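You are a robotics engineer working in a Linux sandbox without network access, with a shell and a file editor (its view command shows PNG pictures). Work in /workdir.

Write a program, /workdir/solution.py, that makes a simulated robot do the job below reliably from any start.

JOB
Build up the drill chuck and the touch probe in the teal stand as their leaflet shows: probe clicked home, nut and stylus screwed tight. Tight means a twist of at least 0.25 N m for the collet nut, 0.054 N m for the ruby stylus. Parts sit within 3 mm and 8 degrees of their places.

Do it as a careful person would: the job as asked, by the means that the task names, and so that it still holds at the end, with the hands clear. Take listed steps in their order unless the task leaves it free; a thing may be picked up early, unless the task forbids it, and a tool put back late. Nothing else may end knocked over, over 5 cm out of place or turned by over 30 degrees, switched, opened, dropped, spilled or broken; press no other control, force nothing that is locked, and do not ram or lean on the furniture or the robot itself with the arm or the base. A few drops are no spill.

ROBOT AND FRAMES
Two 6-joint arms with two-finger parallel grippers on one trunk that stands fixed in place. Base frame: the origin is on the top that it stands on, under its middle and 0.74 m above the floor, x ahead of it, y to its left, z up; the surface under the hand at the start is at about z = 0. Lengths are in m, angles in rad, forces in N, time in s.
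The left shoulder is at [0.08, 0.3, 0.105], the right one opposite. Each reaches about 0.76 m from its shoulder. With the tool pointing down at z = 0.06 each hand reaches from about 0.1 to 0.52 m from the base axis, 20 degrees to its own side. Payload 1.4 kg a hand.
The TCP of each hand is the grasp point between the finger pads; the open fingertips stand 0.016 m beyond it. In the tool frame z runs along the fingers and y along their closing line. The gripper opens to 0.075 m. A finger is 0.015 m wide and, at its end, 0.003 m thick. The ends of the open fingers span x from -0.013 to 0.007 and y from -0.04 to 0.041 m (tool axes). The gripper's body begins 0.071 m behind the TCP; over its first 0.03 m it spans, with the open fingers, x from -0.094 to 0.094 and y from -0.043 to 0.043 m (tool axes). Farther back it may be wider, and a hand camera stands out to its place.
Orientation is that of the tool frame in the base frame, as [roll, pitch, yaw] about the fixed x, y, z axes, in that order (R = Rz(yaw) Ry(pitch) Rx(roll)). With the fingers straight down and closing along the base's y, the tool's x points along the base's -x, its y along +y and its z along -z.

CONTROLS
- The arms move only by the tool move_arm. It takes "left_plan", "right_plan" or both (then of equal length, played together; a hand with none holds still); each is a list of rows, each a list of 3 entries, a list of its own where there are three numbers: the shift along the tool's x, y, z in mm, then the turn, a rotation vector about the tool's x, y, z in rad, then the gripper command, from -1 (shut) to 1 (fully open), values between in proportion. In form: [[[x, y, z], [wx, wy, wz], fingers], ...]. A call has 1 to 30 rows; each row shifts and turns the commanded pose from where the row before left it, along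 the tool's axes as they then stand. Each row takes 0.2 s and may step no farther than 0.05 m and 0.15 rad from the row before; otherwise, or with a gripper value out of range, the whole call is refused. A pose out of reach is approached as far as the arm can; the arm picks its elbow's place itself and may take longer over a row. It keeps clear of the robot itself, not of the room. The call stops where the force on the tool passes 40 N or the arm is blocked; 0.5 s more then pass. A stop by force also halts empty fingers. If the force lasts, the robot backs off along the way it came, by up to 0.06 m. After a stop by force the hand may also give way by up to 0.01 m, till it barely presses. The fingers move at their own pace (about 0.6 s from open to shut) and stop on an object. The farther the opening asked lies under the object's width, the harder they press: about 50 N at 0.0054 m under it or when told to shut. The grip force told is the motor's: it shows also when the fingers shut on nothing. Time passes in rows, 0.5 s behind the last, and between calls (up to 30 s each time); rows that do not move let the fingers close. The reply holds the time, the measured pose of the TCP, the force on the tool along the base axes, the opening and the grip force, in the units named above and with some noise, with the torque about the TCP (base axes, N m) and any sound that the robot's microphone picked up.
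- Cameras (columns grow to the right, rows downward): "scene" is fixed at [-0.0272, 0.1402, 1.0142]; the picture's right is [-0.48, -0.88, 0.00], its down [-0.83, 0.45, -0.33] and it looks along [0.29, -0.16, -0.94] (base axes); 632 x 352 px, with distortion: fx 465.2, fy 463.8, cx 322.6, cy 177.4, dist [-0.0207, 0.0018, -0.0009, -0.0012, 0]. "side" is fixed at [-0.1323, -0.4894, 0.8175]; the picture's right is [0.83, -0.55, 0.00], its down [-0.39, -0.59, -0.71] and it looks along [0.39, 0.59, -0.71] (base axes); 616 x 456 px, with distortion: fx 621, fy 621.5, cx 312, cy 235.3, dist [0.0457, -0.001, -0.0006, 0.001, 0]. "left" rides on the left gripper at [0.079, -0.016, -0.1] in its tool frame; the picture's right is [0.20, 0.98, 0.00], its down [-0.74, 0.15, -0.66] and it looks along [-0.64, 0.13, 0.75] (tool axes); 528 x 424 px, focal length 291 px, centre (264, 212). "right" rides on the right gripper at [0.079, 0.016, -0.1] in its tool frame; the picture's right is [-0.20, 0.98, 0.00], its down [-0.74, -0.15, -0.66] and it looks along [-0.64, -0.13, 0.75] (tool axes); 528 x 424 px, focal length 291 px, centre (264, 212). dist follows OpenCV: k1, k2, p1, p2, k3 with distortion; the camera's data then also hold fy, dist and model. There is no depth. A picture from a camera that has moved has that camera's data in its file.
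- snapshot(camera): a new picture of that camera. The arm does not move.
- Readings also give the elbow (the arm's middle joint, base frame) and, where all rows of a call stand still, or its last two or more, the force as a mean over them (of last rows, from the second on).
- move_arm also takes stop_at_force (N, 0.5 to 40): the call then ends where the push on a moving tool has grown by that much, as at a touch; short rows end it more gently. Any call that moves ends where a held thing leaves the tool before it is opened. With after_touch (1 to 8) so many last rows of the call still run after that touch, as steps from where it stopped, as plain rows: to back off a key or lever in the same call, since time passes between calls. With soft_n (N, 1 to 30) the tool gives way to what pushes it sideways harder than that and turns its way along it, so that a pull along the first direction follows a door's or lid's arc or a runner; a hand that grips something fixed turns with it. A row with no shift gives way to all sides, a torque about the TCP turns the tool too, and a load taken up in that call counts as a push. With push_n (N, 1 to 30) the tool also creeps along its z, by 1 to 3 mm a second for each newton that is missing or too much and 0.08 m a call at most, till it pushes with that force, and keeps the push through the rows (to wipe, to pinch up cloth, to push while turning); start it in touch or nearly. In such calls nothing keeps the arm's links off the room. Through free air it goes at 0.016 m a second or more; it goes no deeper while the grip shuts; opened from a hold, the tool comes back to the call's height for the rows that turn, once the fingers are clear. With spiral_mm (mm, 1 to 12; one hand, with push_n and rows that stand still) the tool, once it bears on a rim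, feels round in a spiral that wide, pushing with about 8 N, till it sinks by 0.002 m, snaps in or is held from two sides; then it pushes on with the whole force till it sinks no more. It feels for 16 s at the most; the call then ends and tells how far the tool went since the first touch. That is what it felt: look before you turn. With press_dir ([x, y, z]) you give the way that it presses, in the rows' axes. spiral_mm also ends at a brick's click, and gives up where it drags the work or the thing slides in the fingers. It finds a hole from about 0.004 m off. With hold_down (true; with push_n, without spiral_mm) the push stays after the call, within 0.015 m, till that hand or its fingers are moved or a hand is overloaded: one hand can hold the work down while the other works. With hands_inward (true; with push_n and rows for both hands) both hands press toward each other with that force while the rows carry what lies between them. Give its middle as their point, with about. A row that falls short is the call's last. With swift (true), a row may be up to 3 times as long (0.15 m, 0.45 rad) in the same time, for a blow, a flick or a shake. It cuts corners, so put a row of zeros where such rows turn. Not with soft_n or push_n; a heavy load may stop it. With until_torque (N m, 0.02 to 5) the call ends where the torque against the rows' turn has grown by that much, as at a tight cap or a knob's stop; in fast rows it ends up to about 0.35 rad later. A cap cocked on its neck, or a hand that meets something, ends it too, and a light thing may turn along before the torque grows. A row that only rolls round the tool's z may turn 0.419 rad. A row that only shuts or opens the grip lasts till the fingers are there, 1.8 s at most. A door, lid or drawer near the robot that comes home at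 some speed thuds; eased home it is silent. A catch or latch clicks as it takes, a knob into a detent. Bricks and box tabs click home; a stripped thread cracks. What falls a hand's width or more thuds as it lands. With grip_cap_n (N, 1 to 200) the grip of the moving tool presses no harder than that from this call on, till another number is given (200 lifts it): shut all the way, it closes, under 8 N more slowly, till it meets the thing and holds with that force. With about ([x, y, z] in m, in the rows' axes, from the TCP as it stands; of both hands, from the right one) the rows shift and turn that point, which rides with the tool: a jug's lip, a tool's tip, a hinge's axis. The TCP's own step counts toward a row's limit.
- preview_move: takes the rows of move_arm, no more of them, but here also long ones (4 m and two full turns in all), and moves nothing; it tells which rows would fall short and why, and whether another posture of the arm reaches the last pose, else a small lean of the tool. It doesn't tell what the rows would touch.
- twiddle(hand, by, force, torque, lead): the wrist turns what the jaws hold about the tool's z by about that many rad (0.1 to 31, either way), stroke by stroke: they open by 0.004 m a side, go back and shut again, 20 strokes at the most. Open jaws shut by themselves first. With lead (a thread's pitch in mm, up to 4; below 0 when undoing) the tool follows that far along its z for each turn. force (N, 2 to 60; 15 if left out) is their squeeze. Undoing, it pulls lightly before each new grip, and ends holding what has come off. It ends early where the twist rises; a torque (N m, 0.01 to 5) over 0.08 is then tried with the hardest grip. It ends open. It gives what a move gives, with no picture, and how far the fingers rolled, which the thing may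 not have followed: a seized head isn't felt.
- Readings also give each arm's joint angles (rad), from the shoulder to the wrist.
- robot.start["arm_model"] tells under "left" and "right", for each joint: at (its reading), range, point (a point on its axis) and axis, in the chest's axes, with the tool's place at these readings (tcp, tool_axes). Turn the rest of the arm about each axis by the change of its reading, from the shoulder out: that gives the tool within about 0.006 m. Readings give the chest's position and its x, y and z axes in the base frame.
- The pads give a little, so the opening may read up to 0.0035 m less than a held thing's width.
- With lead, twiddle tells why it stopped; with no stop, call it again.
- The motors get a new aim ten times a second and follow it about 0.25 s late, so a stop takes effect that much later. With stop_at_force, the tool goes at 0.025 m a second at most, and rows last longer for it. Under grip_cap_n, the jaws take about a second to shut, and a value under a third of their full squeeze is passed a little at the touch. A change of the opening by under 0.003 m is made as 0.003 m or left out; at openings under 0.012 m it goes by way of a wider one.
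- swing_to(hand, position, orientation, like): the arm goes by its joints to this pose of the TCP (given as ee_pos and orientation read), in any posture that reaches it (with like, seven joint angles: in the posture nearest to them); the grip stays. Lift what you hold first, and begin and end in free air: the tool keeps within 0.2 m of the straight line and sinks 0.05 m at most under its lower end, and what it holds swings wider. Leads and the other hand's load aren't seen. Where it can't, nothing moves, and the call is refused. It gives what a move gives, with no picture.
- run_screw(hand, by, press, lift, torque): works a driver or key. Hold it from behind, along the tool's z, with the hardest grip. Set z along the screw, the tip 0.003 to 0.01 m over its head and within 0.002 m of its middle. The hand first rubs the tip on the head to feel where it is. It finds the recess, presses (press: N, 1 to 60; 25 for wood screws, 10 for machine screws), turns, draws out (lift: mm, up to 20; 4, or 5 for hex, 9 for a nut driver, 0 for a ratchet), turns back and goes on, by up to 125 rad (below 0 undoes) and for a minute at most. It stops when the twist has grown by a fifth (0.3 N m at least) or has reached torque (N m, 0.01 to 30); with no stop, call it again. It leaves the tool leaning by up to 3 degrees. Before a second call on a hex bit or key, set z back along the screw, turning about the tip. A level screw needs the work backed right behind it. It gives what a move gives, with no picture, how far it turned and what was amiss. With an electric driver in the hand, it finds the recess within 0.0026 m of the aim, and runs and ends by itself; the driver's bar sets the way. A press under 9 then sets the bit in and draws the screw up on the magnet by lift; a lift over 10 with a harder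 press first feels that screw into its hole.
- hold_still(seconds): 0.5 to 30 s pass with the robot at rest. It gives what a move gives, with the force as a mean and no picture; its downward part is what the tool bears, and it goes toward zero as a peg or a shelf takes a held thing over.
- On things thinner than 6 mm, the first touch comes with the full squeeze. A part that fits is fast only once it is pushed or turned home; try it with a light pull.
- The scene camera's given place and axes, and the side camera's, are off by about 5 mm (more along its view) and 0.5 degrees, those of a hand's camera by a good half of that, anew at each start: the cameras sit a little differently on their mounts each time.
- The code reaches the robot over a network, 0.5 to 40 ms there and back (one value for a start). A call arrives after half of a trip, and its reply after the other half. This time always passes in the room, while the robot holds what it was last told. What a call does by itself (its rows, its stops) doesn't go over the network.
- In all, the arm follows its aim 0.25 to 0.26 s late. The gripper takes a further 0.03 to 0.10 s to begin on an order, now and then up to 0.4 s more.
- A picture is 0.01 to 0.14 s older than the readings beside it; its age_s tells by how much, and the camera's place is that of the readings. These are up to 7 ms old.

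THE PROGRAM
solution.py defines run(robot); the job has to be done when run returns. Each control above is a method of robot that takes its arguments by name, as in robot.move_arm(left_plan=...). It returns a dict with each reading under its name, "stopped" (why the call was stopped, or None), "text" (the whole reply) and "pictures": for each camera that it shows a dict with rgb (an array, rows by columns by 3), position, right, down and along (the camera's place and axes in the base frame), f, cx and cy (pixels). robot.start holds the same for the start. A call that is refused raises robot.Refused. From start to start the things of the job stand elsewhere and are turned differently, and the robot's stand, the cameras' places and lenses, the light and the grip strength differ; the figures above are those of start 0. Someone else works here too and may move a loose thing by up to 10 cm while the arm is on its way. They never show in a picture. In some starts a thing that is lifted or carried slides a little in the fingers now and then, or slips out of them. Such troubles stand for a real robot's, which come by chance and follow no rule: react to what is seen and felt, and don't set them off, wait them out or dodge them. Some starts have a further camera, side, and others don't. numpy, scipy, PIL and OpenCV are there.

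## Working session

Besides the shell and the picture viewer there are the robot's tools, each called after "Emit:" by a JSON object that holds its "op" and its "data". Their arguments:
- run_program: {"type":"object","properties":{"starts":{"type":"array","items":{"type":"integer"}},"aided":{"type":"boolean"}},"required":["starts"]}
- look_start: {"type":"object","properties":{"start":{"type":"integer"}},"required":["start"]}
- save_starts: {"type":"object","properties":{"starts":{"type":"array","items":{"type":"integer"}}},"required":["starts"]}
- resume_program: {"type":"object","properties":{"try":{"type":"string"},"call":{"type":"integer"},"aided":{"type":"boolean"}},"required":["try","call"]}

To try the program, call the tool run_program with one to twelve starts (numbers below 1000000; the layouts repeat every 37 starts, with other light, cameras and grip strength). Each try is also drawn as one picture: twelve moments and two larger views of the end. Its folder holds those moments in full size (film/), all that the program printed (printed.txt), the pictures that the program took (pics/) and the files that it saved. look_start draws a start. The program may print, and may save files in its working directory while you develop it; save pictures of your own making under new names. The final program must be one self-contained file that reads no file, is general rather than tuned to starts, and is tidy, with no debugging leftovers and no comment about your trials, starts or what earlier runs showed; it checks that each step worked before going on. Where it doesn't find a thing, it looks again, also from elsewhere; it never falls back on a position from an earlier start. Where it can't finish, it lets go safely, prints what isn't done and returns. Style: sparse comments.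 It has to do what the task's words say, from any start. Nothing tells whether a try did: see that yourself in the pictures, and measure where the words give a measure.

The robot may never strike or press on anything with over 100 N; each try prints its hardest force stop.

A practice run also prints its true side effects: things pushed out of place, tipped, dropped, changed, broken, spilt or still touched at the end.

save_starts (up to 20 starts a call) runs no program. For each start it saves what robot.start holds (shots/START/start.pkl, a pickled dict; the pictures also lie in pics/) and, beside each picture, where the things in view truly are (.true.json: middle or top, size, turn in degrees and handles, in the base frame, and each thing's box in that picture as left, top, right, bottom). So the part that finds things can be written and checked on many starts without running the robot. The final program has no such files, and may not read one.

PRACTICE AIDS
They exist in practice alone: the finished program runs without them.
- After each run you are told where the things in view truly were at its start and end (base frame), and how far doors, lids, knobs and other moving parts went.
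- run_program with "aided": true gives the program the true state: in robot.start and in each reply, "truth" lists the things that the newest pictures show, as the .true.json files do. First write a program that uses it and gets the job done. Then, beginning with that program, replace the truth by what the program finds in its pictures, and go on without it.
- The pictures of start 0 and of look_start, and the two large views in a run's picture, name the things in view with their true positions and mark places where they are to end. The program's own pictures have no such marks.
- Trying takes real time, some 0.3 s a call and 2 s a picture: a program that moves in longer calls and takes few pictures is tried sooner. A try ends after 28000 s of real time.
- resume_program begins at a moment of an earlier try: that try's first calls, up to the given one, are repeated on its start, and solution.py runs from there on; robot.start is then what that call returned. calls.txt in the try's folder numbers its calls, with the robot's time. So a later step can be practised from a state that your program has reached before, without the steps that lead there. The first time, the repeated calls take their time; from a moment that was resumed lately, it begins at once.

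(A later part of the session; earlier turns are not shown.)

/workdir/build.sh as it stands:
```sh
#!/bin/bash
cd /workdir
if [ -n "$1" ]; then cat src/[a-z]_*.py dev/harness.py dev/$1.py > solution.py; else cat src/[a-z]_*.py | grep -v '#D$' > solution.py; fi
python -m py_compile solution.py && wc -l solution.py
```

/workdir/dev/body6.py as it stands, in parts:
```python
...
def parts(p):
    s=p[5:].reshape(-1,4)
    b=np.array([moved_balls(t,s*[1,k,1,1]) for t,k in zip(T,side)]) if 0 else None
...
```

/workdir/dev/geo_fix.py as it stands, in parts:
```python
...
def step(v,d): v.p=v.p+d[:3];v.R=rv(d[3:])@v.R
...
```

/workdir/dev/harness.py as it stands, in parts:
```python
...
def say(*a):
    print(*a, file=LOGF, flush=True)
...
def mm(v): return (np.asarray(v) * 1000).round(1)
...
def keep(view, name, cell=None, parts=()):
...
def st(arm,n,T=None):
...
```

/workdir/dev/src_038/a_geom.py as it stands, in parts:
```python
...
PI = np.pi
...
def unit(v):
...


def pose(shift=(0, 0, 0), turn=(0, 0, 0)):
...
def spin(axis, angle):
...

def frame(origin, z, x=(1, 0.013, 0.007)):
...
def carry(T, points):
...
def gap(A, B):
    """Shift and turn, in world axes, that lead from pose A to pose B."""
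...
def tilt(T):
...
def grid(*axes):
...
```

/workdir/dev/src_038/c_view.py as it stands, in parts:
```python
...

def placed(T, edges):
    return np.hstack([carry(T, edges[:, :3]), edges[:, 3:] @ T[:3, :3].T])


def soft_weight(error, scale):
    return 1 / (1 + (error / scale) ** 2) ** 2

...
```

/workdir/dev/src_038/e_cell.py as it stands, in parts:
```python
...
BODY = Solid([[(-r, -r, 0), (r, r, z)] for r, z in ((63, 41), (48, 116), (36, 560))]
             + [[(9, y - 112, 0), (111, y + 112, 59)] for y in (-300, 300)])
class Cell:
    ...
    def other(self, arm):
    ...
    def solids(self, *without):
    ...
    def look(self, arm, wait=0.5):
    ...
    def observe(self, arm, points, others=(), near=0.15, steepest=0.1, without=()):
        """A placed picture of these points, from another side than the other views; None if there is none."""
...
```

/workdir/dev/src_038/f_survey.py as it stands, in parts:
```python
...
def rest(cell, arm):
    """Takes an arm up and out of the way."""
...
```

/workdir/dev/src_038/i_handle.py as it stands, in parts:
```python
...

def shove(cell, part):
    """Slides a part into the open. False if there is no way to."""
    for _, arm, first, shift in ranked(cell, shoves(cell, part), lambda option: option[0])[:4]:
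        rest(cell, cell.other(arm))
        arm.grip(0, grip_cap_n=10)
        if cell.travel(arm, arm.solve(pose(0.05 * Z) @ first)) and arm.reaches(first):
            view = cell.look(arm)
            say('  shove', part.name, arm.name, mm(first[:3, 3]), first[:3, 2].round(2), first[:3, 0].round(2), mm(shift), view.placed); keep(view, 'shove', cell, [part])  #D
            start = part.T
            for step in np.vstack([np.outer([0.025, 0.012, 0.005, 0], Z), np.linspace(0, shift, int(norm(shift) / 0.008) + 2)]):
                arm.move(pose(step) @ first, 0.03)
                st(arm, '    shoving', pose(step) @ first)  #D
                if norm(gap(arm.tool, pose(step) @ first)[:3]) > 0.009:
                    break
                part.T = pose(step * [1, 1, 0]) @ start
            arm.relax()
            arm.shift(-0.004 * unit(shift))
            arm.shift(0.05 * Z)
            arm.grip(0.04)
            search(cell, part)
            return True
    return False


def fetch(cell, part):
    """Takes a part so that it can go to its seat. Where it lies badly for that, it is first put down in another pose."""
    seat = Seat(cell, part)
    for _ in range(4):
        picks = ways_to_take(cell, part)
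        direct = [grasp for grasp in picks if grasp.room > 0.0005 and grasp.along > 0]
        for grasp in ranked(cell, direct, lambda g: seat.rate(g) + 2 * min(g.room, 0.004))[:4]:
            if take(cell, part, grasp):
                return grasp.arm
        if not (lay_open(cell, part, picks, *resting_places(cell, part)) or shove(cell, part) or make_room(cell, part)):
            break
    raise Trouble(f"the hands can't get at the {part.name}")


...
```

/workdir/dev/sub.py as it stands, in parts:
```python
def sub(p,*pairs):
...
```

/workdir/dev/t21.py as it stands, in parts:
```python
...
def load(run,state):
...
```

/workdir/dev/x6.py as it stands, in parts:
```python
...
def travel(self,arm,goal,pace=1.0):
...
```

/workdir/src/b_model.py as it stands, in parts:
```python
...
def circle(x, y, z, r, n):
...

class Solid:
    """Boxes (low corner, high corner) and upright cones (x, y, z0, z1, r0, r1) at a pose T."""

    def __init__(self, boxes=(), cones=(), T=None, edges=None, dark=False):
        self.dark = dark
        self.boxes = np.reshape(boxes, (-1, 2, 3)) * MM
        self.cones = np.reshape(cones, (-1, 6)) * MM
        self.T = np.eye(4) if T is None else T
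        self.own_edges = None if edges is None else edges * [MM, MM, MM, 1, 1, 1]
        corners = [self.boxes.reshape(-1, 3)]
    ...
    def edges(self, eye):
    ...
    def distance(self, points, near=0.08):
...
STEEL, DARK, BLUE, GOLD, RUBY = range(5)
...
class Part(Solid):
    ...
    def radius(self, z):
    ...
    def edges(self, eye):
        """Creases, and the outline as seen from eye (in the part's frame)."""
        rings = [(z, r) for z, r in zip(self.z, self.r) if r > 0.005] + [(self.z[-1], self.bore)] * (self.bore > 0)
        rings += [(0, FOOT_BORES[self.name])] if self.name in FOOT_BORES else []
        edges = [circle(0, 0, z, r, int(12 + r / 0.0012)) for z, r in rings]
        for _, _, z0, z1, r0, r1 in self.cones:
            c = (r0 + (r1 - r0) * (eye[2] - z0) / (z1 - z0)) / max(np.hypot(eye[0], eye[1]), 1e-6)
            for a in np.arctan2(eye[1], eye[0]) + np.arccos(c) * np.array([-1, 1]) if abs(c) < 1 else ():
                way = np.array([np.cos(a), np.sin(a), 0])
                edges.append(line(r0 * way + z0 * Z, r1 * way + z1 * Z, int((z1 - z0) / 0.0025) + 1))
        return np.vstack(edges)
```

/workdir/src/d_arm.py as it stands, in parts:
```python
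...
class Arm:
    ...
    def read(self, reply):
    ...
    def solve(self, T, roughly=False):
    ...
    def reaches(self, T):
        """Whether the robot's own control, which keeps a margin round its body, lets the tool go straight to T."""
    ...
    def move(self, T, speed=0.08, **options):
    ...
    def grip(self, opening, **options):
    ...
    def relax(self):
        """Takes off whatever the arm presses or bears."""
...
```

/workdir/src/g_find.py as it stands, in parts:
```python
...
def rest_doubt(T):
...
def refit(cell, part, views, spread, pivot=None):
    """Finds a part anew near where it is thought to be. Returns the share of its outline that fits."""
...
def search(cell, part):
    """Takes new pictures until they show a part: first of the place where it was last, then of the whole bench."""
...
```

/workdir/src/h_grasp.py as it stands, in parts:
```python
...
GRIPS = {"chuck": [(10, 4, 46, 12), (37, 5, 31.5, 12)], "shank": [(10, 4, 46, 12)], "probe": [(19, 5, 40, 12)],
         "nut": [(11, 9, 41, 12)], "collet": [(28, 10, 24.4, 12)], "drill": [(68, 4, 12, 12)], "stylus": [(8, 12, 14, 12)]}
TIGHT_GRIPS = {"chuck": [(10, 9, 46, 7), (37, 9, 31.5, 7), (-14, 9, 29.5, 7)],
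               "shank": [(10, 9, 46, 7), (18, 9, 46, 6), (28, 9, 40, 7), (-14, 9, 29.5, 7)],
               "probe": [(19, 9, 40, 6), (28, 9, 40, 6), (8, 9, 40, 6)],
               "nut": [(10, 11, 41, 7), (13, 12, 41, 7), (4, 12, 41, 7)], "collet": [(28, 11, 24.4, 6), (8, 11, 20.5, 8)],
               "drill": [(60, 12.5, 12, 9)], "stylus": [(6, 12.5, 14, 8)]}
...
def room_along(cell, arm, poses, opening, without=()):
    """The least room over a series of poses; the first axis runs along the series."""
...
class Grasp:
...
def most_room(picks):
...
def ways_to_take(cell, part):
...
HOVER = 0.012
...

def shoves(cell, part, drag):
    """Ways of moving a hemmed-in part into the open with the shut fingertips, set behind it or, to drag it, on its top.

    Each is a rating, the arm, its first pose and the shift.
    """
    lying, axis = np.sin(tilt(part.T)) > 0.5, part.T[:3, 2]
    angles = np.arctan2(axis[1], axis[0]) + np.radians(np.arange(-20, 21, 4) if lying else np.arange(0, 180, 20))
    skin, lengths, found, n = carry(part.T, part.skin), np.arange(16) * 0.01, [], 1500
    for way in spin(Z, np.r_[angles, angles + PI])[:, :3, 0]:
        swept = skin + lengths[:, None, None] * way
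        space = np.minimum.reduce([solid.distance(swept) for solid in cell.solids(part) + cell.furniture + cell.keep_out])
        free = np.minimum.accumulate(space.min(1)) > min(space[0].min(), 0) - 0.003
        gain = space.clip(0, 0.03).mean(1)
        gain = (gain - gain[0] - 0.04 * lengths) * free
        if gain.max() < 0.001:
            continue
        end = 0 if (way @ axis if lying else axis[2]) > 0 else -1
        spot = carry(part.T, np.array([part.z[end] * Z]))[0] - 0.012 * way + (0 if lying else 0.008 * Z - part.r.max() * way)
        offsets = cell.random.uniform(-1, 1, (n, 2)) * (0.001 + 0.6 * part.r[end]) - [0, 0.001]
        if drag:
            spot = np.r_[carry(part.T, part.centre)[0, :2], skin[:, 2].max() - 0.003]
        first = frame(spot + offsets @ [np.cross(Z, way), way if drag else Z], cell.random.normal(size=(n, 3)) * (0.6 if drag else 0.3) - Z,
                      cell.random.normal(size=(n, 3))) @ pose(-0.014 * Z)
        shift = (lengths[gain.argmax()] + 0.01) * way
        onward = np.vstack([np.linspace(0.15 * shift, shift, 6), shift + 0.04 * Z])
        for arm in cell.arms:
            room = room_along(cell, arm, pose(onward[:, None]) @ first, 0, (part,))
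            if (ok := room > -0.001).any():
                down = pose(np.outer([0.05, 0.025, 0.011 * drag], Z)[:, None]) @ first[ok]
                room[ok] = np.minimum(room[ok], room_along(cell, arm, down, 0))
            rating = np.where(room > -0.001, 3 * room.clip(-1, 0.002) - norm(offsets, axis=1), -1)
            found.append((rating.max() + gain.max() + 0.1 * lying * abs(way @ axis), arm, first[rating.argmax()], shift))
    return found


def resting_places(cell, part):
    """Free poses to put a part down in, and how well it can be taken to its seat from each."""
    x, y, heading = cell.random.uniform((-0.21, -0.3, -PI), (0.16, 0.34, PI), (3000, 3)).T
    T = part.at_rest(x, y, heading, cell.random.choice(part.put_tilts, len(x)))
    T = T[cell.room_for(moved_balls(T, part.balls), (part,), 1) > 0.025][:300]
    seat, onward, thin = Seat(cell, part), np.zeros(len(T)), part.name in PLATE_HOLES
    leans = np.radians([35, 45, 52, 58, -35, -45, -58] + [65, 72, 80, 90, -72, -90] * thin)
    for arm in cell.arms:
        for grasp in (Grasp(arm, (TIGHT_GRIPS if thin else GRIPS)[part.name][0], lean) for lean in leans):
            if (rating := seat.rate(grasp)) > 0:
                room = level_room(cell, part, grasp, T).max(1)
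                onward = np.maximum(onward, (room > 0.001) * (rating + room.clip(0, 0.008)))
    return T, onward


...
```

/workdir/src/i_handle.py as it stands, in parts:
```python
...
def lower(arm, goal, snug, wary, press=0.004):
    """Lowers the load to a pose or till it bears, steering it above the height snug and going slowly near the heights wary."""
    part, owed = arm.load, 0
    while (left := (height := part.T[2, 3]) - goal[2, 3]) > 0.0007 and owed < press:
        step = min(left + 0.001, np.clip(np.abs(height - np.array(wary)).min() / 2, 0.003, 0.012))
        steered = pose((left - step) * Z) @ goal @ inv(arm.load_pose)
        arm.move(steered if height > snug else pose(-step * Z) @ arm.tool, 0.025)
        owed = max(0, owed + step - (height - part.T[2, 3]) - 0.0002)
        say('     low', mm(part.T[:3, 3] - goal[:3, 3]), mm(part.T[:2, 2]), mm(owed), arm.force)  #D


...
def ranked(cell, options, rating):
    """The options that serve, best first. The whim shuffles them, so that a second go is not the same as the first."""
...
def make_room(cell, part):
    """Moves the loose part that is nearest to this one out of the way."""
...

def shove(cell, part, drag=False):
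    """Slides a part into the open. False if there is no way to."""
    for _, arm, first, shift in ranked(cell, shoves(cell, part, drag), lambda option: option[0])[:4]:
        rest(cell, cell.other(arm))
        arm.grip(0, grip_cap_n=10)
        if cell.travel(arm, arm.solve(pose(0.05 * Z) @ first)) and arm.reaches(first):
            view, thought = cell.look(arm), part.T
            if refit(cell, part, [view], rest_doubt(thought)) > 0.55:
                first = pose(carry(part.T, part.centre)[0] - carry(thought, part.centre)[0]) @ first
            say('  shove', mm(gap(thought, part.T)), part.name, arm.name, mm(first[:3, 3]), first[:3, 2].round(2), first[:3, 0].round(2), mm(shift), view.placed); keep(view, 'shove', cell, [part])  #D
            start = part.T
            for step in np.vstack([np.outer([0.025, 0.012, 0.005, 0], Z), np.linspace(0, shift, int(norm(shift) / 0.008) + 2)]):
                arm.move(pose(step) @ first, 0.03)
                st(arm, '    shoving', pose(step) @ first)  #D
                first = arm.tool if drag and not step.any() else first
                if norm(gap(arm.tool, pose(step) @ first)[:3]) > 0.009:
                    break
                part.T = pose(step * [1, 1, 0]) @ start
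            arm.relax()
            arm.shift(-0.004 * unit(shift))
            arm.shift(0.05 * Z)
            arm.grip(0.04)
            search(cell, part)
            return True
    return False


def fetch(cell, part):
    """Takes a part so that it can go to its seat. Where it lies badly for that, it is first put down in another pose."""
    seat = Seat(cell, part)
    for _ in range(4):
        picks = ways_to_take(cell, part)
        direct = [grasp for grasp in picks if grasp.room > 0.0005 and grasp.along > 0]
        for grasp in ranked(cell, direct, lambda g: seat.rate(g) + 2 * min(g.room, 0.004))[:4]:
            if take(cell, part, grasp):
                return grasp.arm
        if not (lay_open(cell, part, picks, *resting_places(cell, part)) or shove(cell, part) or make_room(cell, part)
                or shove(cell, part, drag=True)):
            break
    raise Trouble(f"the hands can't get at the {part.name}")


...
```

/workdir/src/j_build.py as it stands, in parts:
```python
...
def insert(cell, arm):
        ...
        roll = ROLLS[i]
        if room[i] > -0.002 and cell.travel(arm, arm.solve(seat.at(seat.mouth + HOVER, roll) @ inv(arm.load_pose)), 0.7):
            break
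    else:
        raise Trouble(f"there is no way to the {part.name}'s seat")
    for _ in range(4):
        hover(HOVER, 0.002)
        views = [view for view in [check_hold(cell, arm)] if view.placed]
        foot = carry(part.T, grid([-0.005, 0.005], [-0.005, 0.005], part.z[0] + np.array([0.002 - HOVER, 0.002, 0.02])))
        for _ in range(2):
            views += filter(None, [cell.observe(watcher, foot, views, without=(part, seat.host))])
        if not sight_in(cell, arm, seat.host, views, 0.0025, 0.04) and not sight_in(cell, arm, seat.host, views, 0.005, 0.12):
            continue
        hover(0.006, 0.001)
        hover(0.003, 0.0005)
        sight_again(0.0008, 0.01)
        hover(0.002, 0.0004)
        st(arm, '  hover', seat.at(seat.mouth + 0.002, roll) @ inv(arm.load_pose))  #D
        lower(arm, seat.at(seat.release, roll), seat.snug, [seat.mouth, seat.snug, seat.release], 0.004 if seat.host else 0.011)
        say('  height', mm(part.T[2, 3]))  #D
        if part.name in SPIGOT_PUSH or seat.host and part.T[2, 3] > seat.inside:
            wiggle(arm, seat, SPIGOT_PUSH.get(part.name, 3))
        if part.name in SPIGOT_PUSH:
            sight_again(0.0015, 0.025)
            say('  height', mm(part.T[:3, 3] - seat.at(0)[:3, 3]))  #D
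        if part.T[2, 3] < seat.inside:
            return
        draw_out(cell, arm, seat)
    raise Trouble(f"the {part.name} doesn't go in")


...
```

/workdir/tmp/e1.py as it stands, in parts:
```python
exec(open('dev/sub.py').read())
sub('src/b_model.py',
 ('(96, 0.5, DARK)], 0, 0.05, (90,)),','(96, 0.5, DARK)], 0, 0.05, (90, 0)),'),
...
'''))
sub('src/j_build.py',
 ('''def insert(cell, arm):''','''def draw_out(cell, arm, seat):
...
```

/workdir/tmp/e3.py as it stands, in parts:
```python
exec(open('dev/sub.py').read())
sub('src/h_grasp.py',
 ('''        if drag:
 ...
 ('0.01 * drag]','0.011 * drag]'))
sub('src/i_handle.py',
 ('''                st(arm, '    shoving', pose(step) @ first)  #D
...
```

```bash
cd /workdir && cat > tmp/e4.py <<'EOF'
exec(open('dev/sub.py').read())
sub('src/b_model.py',
 ('''        for _, _, z0, z1, r0, r1 in self.cones:
            c = (r0 + (r1''','''        if self.own == RUBY:
            edges.append(placed(frame(self.mark * Z, eye - self.mark * Z), circle(0, 0, 0, self.radius(self.mark), 14)))
        for _, _, z0, z1, r0, r1 in self.cones:
            c = (r0 + (r1'''),
 ('''class Solid:
''','''def placed(T, edges):
    return np.hstack([carry(T, edges[:, :3]), edges[:, 3:] @ T[:3, :3].T])


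class Solid:
'''))
sub('src/c_view.py',
 ('''def placed(T, edges):
    return np.hstack([carry(T, edges[:, :3]), edges[:, 3:] @ T[:3, :3].T])


''',''))
sub('src/j_build.py',
 ('''        foot = carry(part.T, grid([-0.005, 0.005], [-0.005, 0.005], part.z[0] + np.array([0.002 - HOVER, 0.002, 0.02])))
        for _ in range(2):
            views += filter(None, [cell.observe(watcher, foot, views, without=(part, seat.host))])
''','''        heights = np.r_[part.z[0] + np.array([0.002 - HOVER, 0.002, 0.02]), [part.mark] * (part.name == "stylus")]
        spots = carry(part.T, grid([-0.005, 0.005], [-0.005, 0.005], heights))
        for _ in range(2):
            views += filter(None, [cell.observe(watcher, spots, views, without=(part, seat.host))])
'''),
 ('        if part.T[2, 3] < seat.inside:\n            return','        if seat.home - 0.002 < part.T[2, 3] < seat.inside:\n            return'))
sub('src/i_handle.py',
 ('> 0.0007 and owed < press:','> 0.0007 and owed < press + max(0, height - max(wary) - 0.004):'),
 ('''                first = arm.tool if drag and not step.any() else first
''','''                if drag and not step.any():
                    arm.relax()
                    arm.push, first = np.r_[-2 * Z, 0, 0, 0], arm.tool
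'''))
sub('src/h_grasp.py',
 ('np.arange(16) * 0.01, [], 1500','np.arange(16 if lying else 6) * 0.01, [], 3000'),
 ('''        gain = space.clip(0, 0.03).mean(1)
''','''        gain = np.minimum(space, BODY.distance(carry(inv(cell.robot_pose), swept)) - 0.005).clip(-0.03, 0.03).mean(1)
'''),
 ('''        for grasp in (Grasp(arm, (TIGHT_GRIPS if thin else GRIPS)[part.name][0], lean) for lean in leans):
''','''        for grasp in (Grasp(arm, grip, lean) for grip in GRIPS[part.name][:1] + TIGHT_GRIPS[part.name] * thin for lean in leans):
'''))
EOF
python tmp/e4.py; cat > dev/t30.py <<'EOF'
__name__='x';exec(open('/workdir/dev/t21.py').read())
for run,at in (('039_start25',None),('039_start27',(-.139,.1805)),('039_start27',(-.1475,.211)),('039_start27',(-.13,.23))):
  cell=load(run,'collet');p=cell.parts['collet']
  if at: p.T=pose([*at,0])
  print(run,mm(carry(inv(cell.robot_pose),p.T[None,:3,3])), mm(most_room(ways_to_take(cell,p))))
  for drag in (False,True):
    t0=time.time();S=ranked(cell,shoves(cell,p,drag),lambda o:o[0]);print(' ',drag,len(S),round(time.time()-t0,1))
    for s in S[:3]: print('    ',round(s[0],4),s[1].name,mm(s[3]),s[2][:3,2].round(2),s[2][:3,0].round(2))
for n in ('drill','stylus'):
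    cell=load('039_start27',n);t0=time.time();T,on=resting_places(cell,cell.parts[n]);print(n,len(T),(on>0).sum(),on.max(),time.time()-t0)
EOF
python dev/t30.py
```

```text
039_start25 [[ 123.6 -232.     0.5]] -1000
  False 0 4.7
  True 5 5.9
     0.0117 left [29.2  6.8  0. ] [-0.49 -0.51 -0.7 ] [-0.02  0.82 -0.58]
     0.0087 left [ 23.6 -55.2   0. ] [-0.24 -0.72 -0.66] [-0.3   0.7  -0.65]
     0.0077 left [ 26.8 -13.6   0. ] [-0.31 -0.51 -0.8 ] [-0.59  0.76 -0.26]
039_start27 [[123.3 195.7   0. ]] -1000
  False 2 9.6
     0.0097 left [30. 52.  0.] [-0.19  0.23 -0.95] [0.52 0.85 0.11]
     0.0068 left [10.4 59.1  0. ] [-0.2   0.28 -0.94] [0.22 0.95 0.23]
  True 9 11.6
     0.0264 left [ 10.4 -59.1   0. ] [ 0.2   0.31 -0.93] [-0.75  0.66  0.06]
     0.0243 left [ 30. -52.   0.] [ 0.06  0.08 -1.  ] [-0.94 -0.33 -0.08]
     0.0242 left [37.6 13.7  0. ] [ 0.29  0.13 -0.95] [-0.87 -0.38 -0.32]
039_start27 [[114.8 226.2   0. ]] -1000
  False 0 6.5
  True 0 6.6
039_start27 [[132.4 245.1   0. ]] -1000
  False 1 6.3
     0.0057 left [30. 52.  0.] [-0.33 -0.04 -0.94] [ 0.29  0.94 -0.14]
  True 9 7.4
     0.0127 left [30.  0.  0.] [-0.2  -0.12 -0.97] [-0.93 -0.28  0.22]
     0.0115 left [37.6 13.7  0. ] [-0.18 -0.01 -0.98] [-0.92 -0.35  0.18]
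     0.0105 right [30. 52.  0.] [-0.07  0.62 -0.78] [-0.79 -0.52 -0.34]
drill 300 154 0.010938321677568643 3.58638596534729
stylus 300 168 0.011095614616416918 2.916550636291504
```

```bash
cd /workdir && python - <<'EOF'
s=open('src/h_grasp.py').read()
a=s.index('def shoves(');b=s.index('def resting_places(')
s=s[:a]+'''def shoves(cell, part, drag):
    """Ways of moving a hemmed-in part into the open with the shut fingertips, set behind it or, to drag it, on its top.

    Each is a rating, the arm, its first pose, the shift and whether it drags.
    """
    lying, axis = np.sin(tilt(part.T)) > 0.5, part.T[:3, 2]
    angles = np.arctan2(axis[1], axis[0]) + np.radians(np.arange(-20, 21, 4) if lying else np.arange(0, 180, 20))
    skin, lengths, found, n = carry(part.T, part.skin), np.arange(16 if lying else 5) * 0.01, [], 3000
    for way in spin(Z, np.r_[angles, angles + PI])[:, :3, 0]:
        swept = skin + lengths[:, None, None] * way
        space = np.minimum.reduce([solid.distance(swept) for solid in cell.solids(part) + cell.furniture + cell.keep_out])
        free = np.minimum.accumulate(space.min(1)) > min(space[0].min(), 0) - 0.003
        gain = np.minimum(space, BODY.distance(carry(inv(cell.robot_pose), swept)) - 0.005).clip(-0.03, 0.03).mean(1)
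        gain = (gain - gain[0] - 0.04 * lengths) * free
        if gain.max() < 0.001:
            continue
        end = 0 if (way @ axis if lying else axis[2]) > 0 else -1
        offsets = cell.random.uniform(-1, 1, (n, 2)) * (0.001 + 0.6 * part.r[end]) - [0, 0.001]
        if drag:
            spots = [*carry(part.T, part.centre)[0, :2], skin[:, 2].max() - 0.003] + offsets @ [np.cross(Z, way), way]
        else:
            behind = carry(part.T, np.array([part.z[end] * Z]))[0] - 0.012 * way + (0 if lying else 0.008 * Z - part.r.max() * way)
            spots = behind + offsets @ [np.cross(Z, way), Z]
        fingers = cell.random.normal(size=(n, 3)) * (0.5 if drag else 0.3) - Z
        first = frame(spots, fingers, cell.random.normal(size=(n, 3))) @ pose(-0.014 * Z)
        shift = (lengths[gain.argmax()] + 0.01) * way
        onward, down = np.vstack([np.linspace(0.15 * shift, shift, 6), shift + 0.04 * Z]), np.outer([0.05, 0.025, 0.011 * drag], Z)
        worth = gain.max() + 0.1 * lying * abs(way @ axis) - drag * (0.02 if lying else 0.003)
        for arm in cell.arms:
            room = room_along(cell, arm, pose(onward[:, None]) @ first, 0, (part,))
            if (ok := room > -0.001).any():
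                room[ok] = np.minimum(room[ok], room_along(cell, arm, pose(down[:, None]) @ first[ok], 0))
            rating = np.where(room > -0.001, 3 * room.clip(-1, 0.002) - norm(offsets, axis=1), -1)
            found.append((rating.max() + worth, arm, first[rating.argmax()], shift, drag))
    return found


'''+s[b:]
open('src/h_grasp.py','w').write(s)
s=open('src/i_handle.py').read()
a=s.index('def shove(');b=s.index('def fetch(')
s=s[:a]+'''def shove(cell, part):
    """Slides a part into the open. False if it stays where it is."""
    options = shoves(cell, part, False) + (shoves(cell, part, True) if part.mass < 0.2 else [])
    for _, arm, first, shift, drag in ranked(cell, options, lambda option: option[0])[:4]:
        rest(cell, cell.other(arm))
        arm.grip(0, grip_cap_n=10)
        if cell.travel(arm, arm.solve(pose(0.05 * Z) @ first)) and arm.reaches(first):
            break
    else:
        return False
    view, start = cell.look(arm), part.T
    if refit(cell, part, [view], rest_doubt(start)) > 0.55:
        first = pose(carry(part.T, part.centre)[0] - carry(start, part.centre)[0]) @ first
    say('  shove', drag, mm(gap(start, part.T)), part.name, arm.name, mm(first[:3, 3]), first[:3, 2].round(2), first[:3, 0].round(2), mm(shift), view.placed); keep(view, 'shove', cell, [part])  #D
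    for step in np.vstack([np.outer([0.025, 0.012, 0.005, 0], Z), np.linspace(0, shift, int(norm(shift) / 0.008) + 2)[1:]]):
        arm.move(pose(step) @ first, 0.03)
        st(arm, '    shoving', pose(step) @ first)  #D
        if drag and not step.any():
            arm.relax()
            arm.push, first = np.r_[-2 * Z, 0, 0, 0], arm.tool
        if norm(gap(arm.tool, pose(step) @ first)[:3]) > 0.009:
            break
        part.T = pose(step * [1, 1, 0]) @ start
    arm.relax()
    arm.shift(-0.004 * unit(shift))
    arm.shift(0.05 * Z)
    arm.grip(0.04)
    search(cell, part)
    return norm(gap(start, part.T)[:2]) > 0.005


'''+s[b:]
s=s.replace('''or shove(cell, part) or make_room(cell, part)
                or shove(cell, part, drag=True)):''','''or shove(cell, part) or make_room(cell, part)):''')
open('src/i_handle.py','w').write(s)
EOF
grep -n "shove(cell" src/*.py; python dev/t30.py; cat dev/x6.py
```

```text
src/i_handle.py:150:def shove(cell, part):
src/i_handle.py:190:        if not (lay_open(cell, part, picks, *resting_places(cell, part)) or shove(cell, part) or make_room(cell, part)):
039_start25 [[ 123.6 -232.     0.5]] -1000
  False 0 4.8
  True 8 6.5
     0.0065 left [29.8 -3.6  0. ] [-0.37 -0.57 -0.73] [-0.34  0.82 -0.47]
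     0.0064 left [29.2  6.8  0. ] [-0.33 -0.55 -0.77] [-0.52  0.78 -0.34]
     0.0054 left [ 27.3 -29.2   0. ] [-0.27 -0.6  -0.75] [-0.64  0.69 -0.32]
039_start27 [[123.3 195.7   0. ]] -1000
  False 2 10.1
     0.0076 left [25.  43.3  0. ] [-0.19  0.23 -0.95] [0.52 0.85 0.11]
     0.0054 left [ 8.7 49.2  0. ] [-0.2   0.28 -0.94] [0.22 0.95 0.23]
  True 10 13.8
     0.0216 left [  8.7 -49.2   0. ] [ 0.18  0.28 -0.94] [-0.75  0.66  0.05]
     0.0213 left [ 25.  -43.3   0. ] [ 0.05  0.07 -1.  ] [-0.94 -0.33 -0.08]
     0.0212 left [37.6 13.7  0. ] [ 0.26  0.12 -0.96] [-0.88 -0.38 -0.29]
039_start27 [[114.8 226.2   0. ]] -1000
  False 0 6.1
  True 0 6.7
039_start27 [[132.4 245.1   0. ]] -1000
  False 1 6.3
     0.0052 left [25.  43.3  0. ] [-0.33 -0.04 -0.94] [ 0.29  0.94 -0.14]
  True 12 7.7
     0.0094 left [37.6 13.7  0. ] [-0.17 -0.01 -0.99] [-0.92 -0.35  0.16]
     0.0085 left [30.  0.  0.] [-0.13 -0.04 -0.99] [-0.95 -0.29  0.14]
     0.0072 left [ 28.2 -10.3   0. ] [-0.19  0.01 -0.98] [-0.96 -0.2   0.18]
drill 300 154 0.010938321677568643 3.557687282562256
stylus 300 168 0.011095614616416918 2.910916805267334
run_=run
travel_=Cell.travel
FELL=set();RNG=np.random.default_rng(int(time.time()))
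def travel(self,arm,goal,pace=1.0):
    if arm.load and arm.load.name not in FELL and slack(goal)>0:
        way=Router(self,arm,goal).way()
        if way is not None:
            FELL.add(arm.load.name)
            rows=arm.rows_through(way[1:],pace);arm.follow(rows[:int(len(rows)*RNG.uniform(.15,.75))+1])
            say('DROP',arm.load.name,mm(arm.load.T[:3,3]),len(self.robot.log))
            arm.grip(arm.opening+.02);arm.grip(0)
    return travel_(self,arm,goal,pace)
Cell.travel=travel
persist_=persist
def persist(cell,step,part,attempts): return persist_(cell,step,part,min(attempts,5))
def run(robot):
    r=Log(robot)
    try: run_(r)
    finally:
        say('END',r.last['clock'],len(r.log)-1,round(time.time()-T0));r.save()
```

```bash
cd /workdir && ./build.sh x0 && cp -r src dev/src_040
```

```text
2257 solution.py
```

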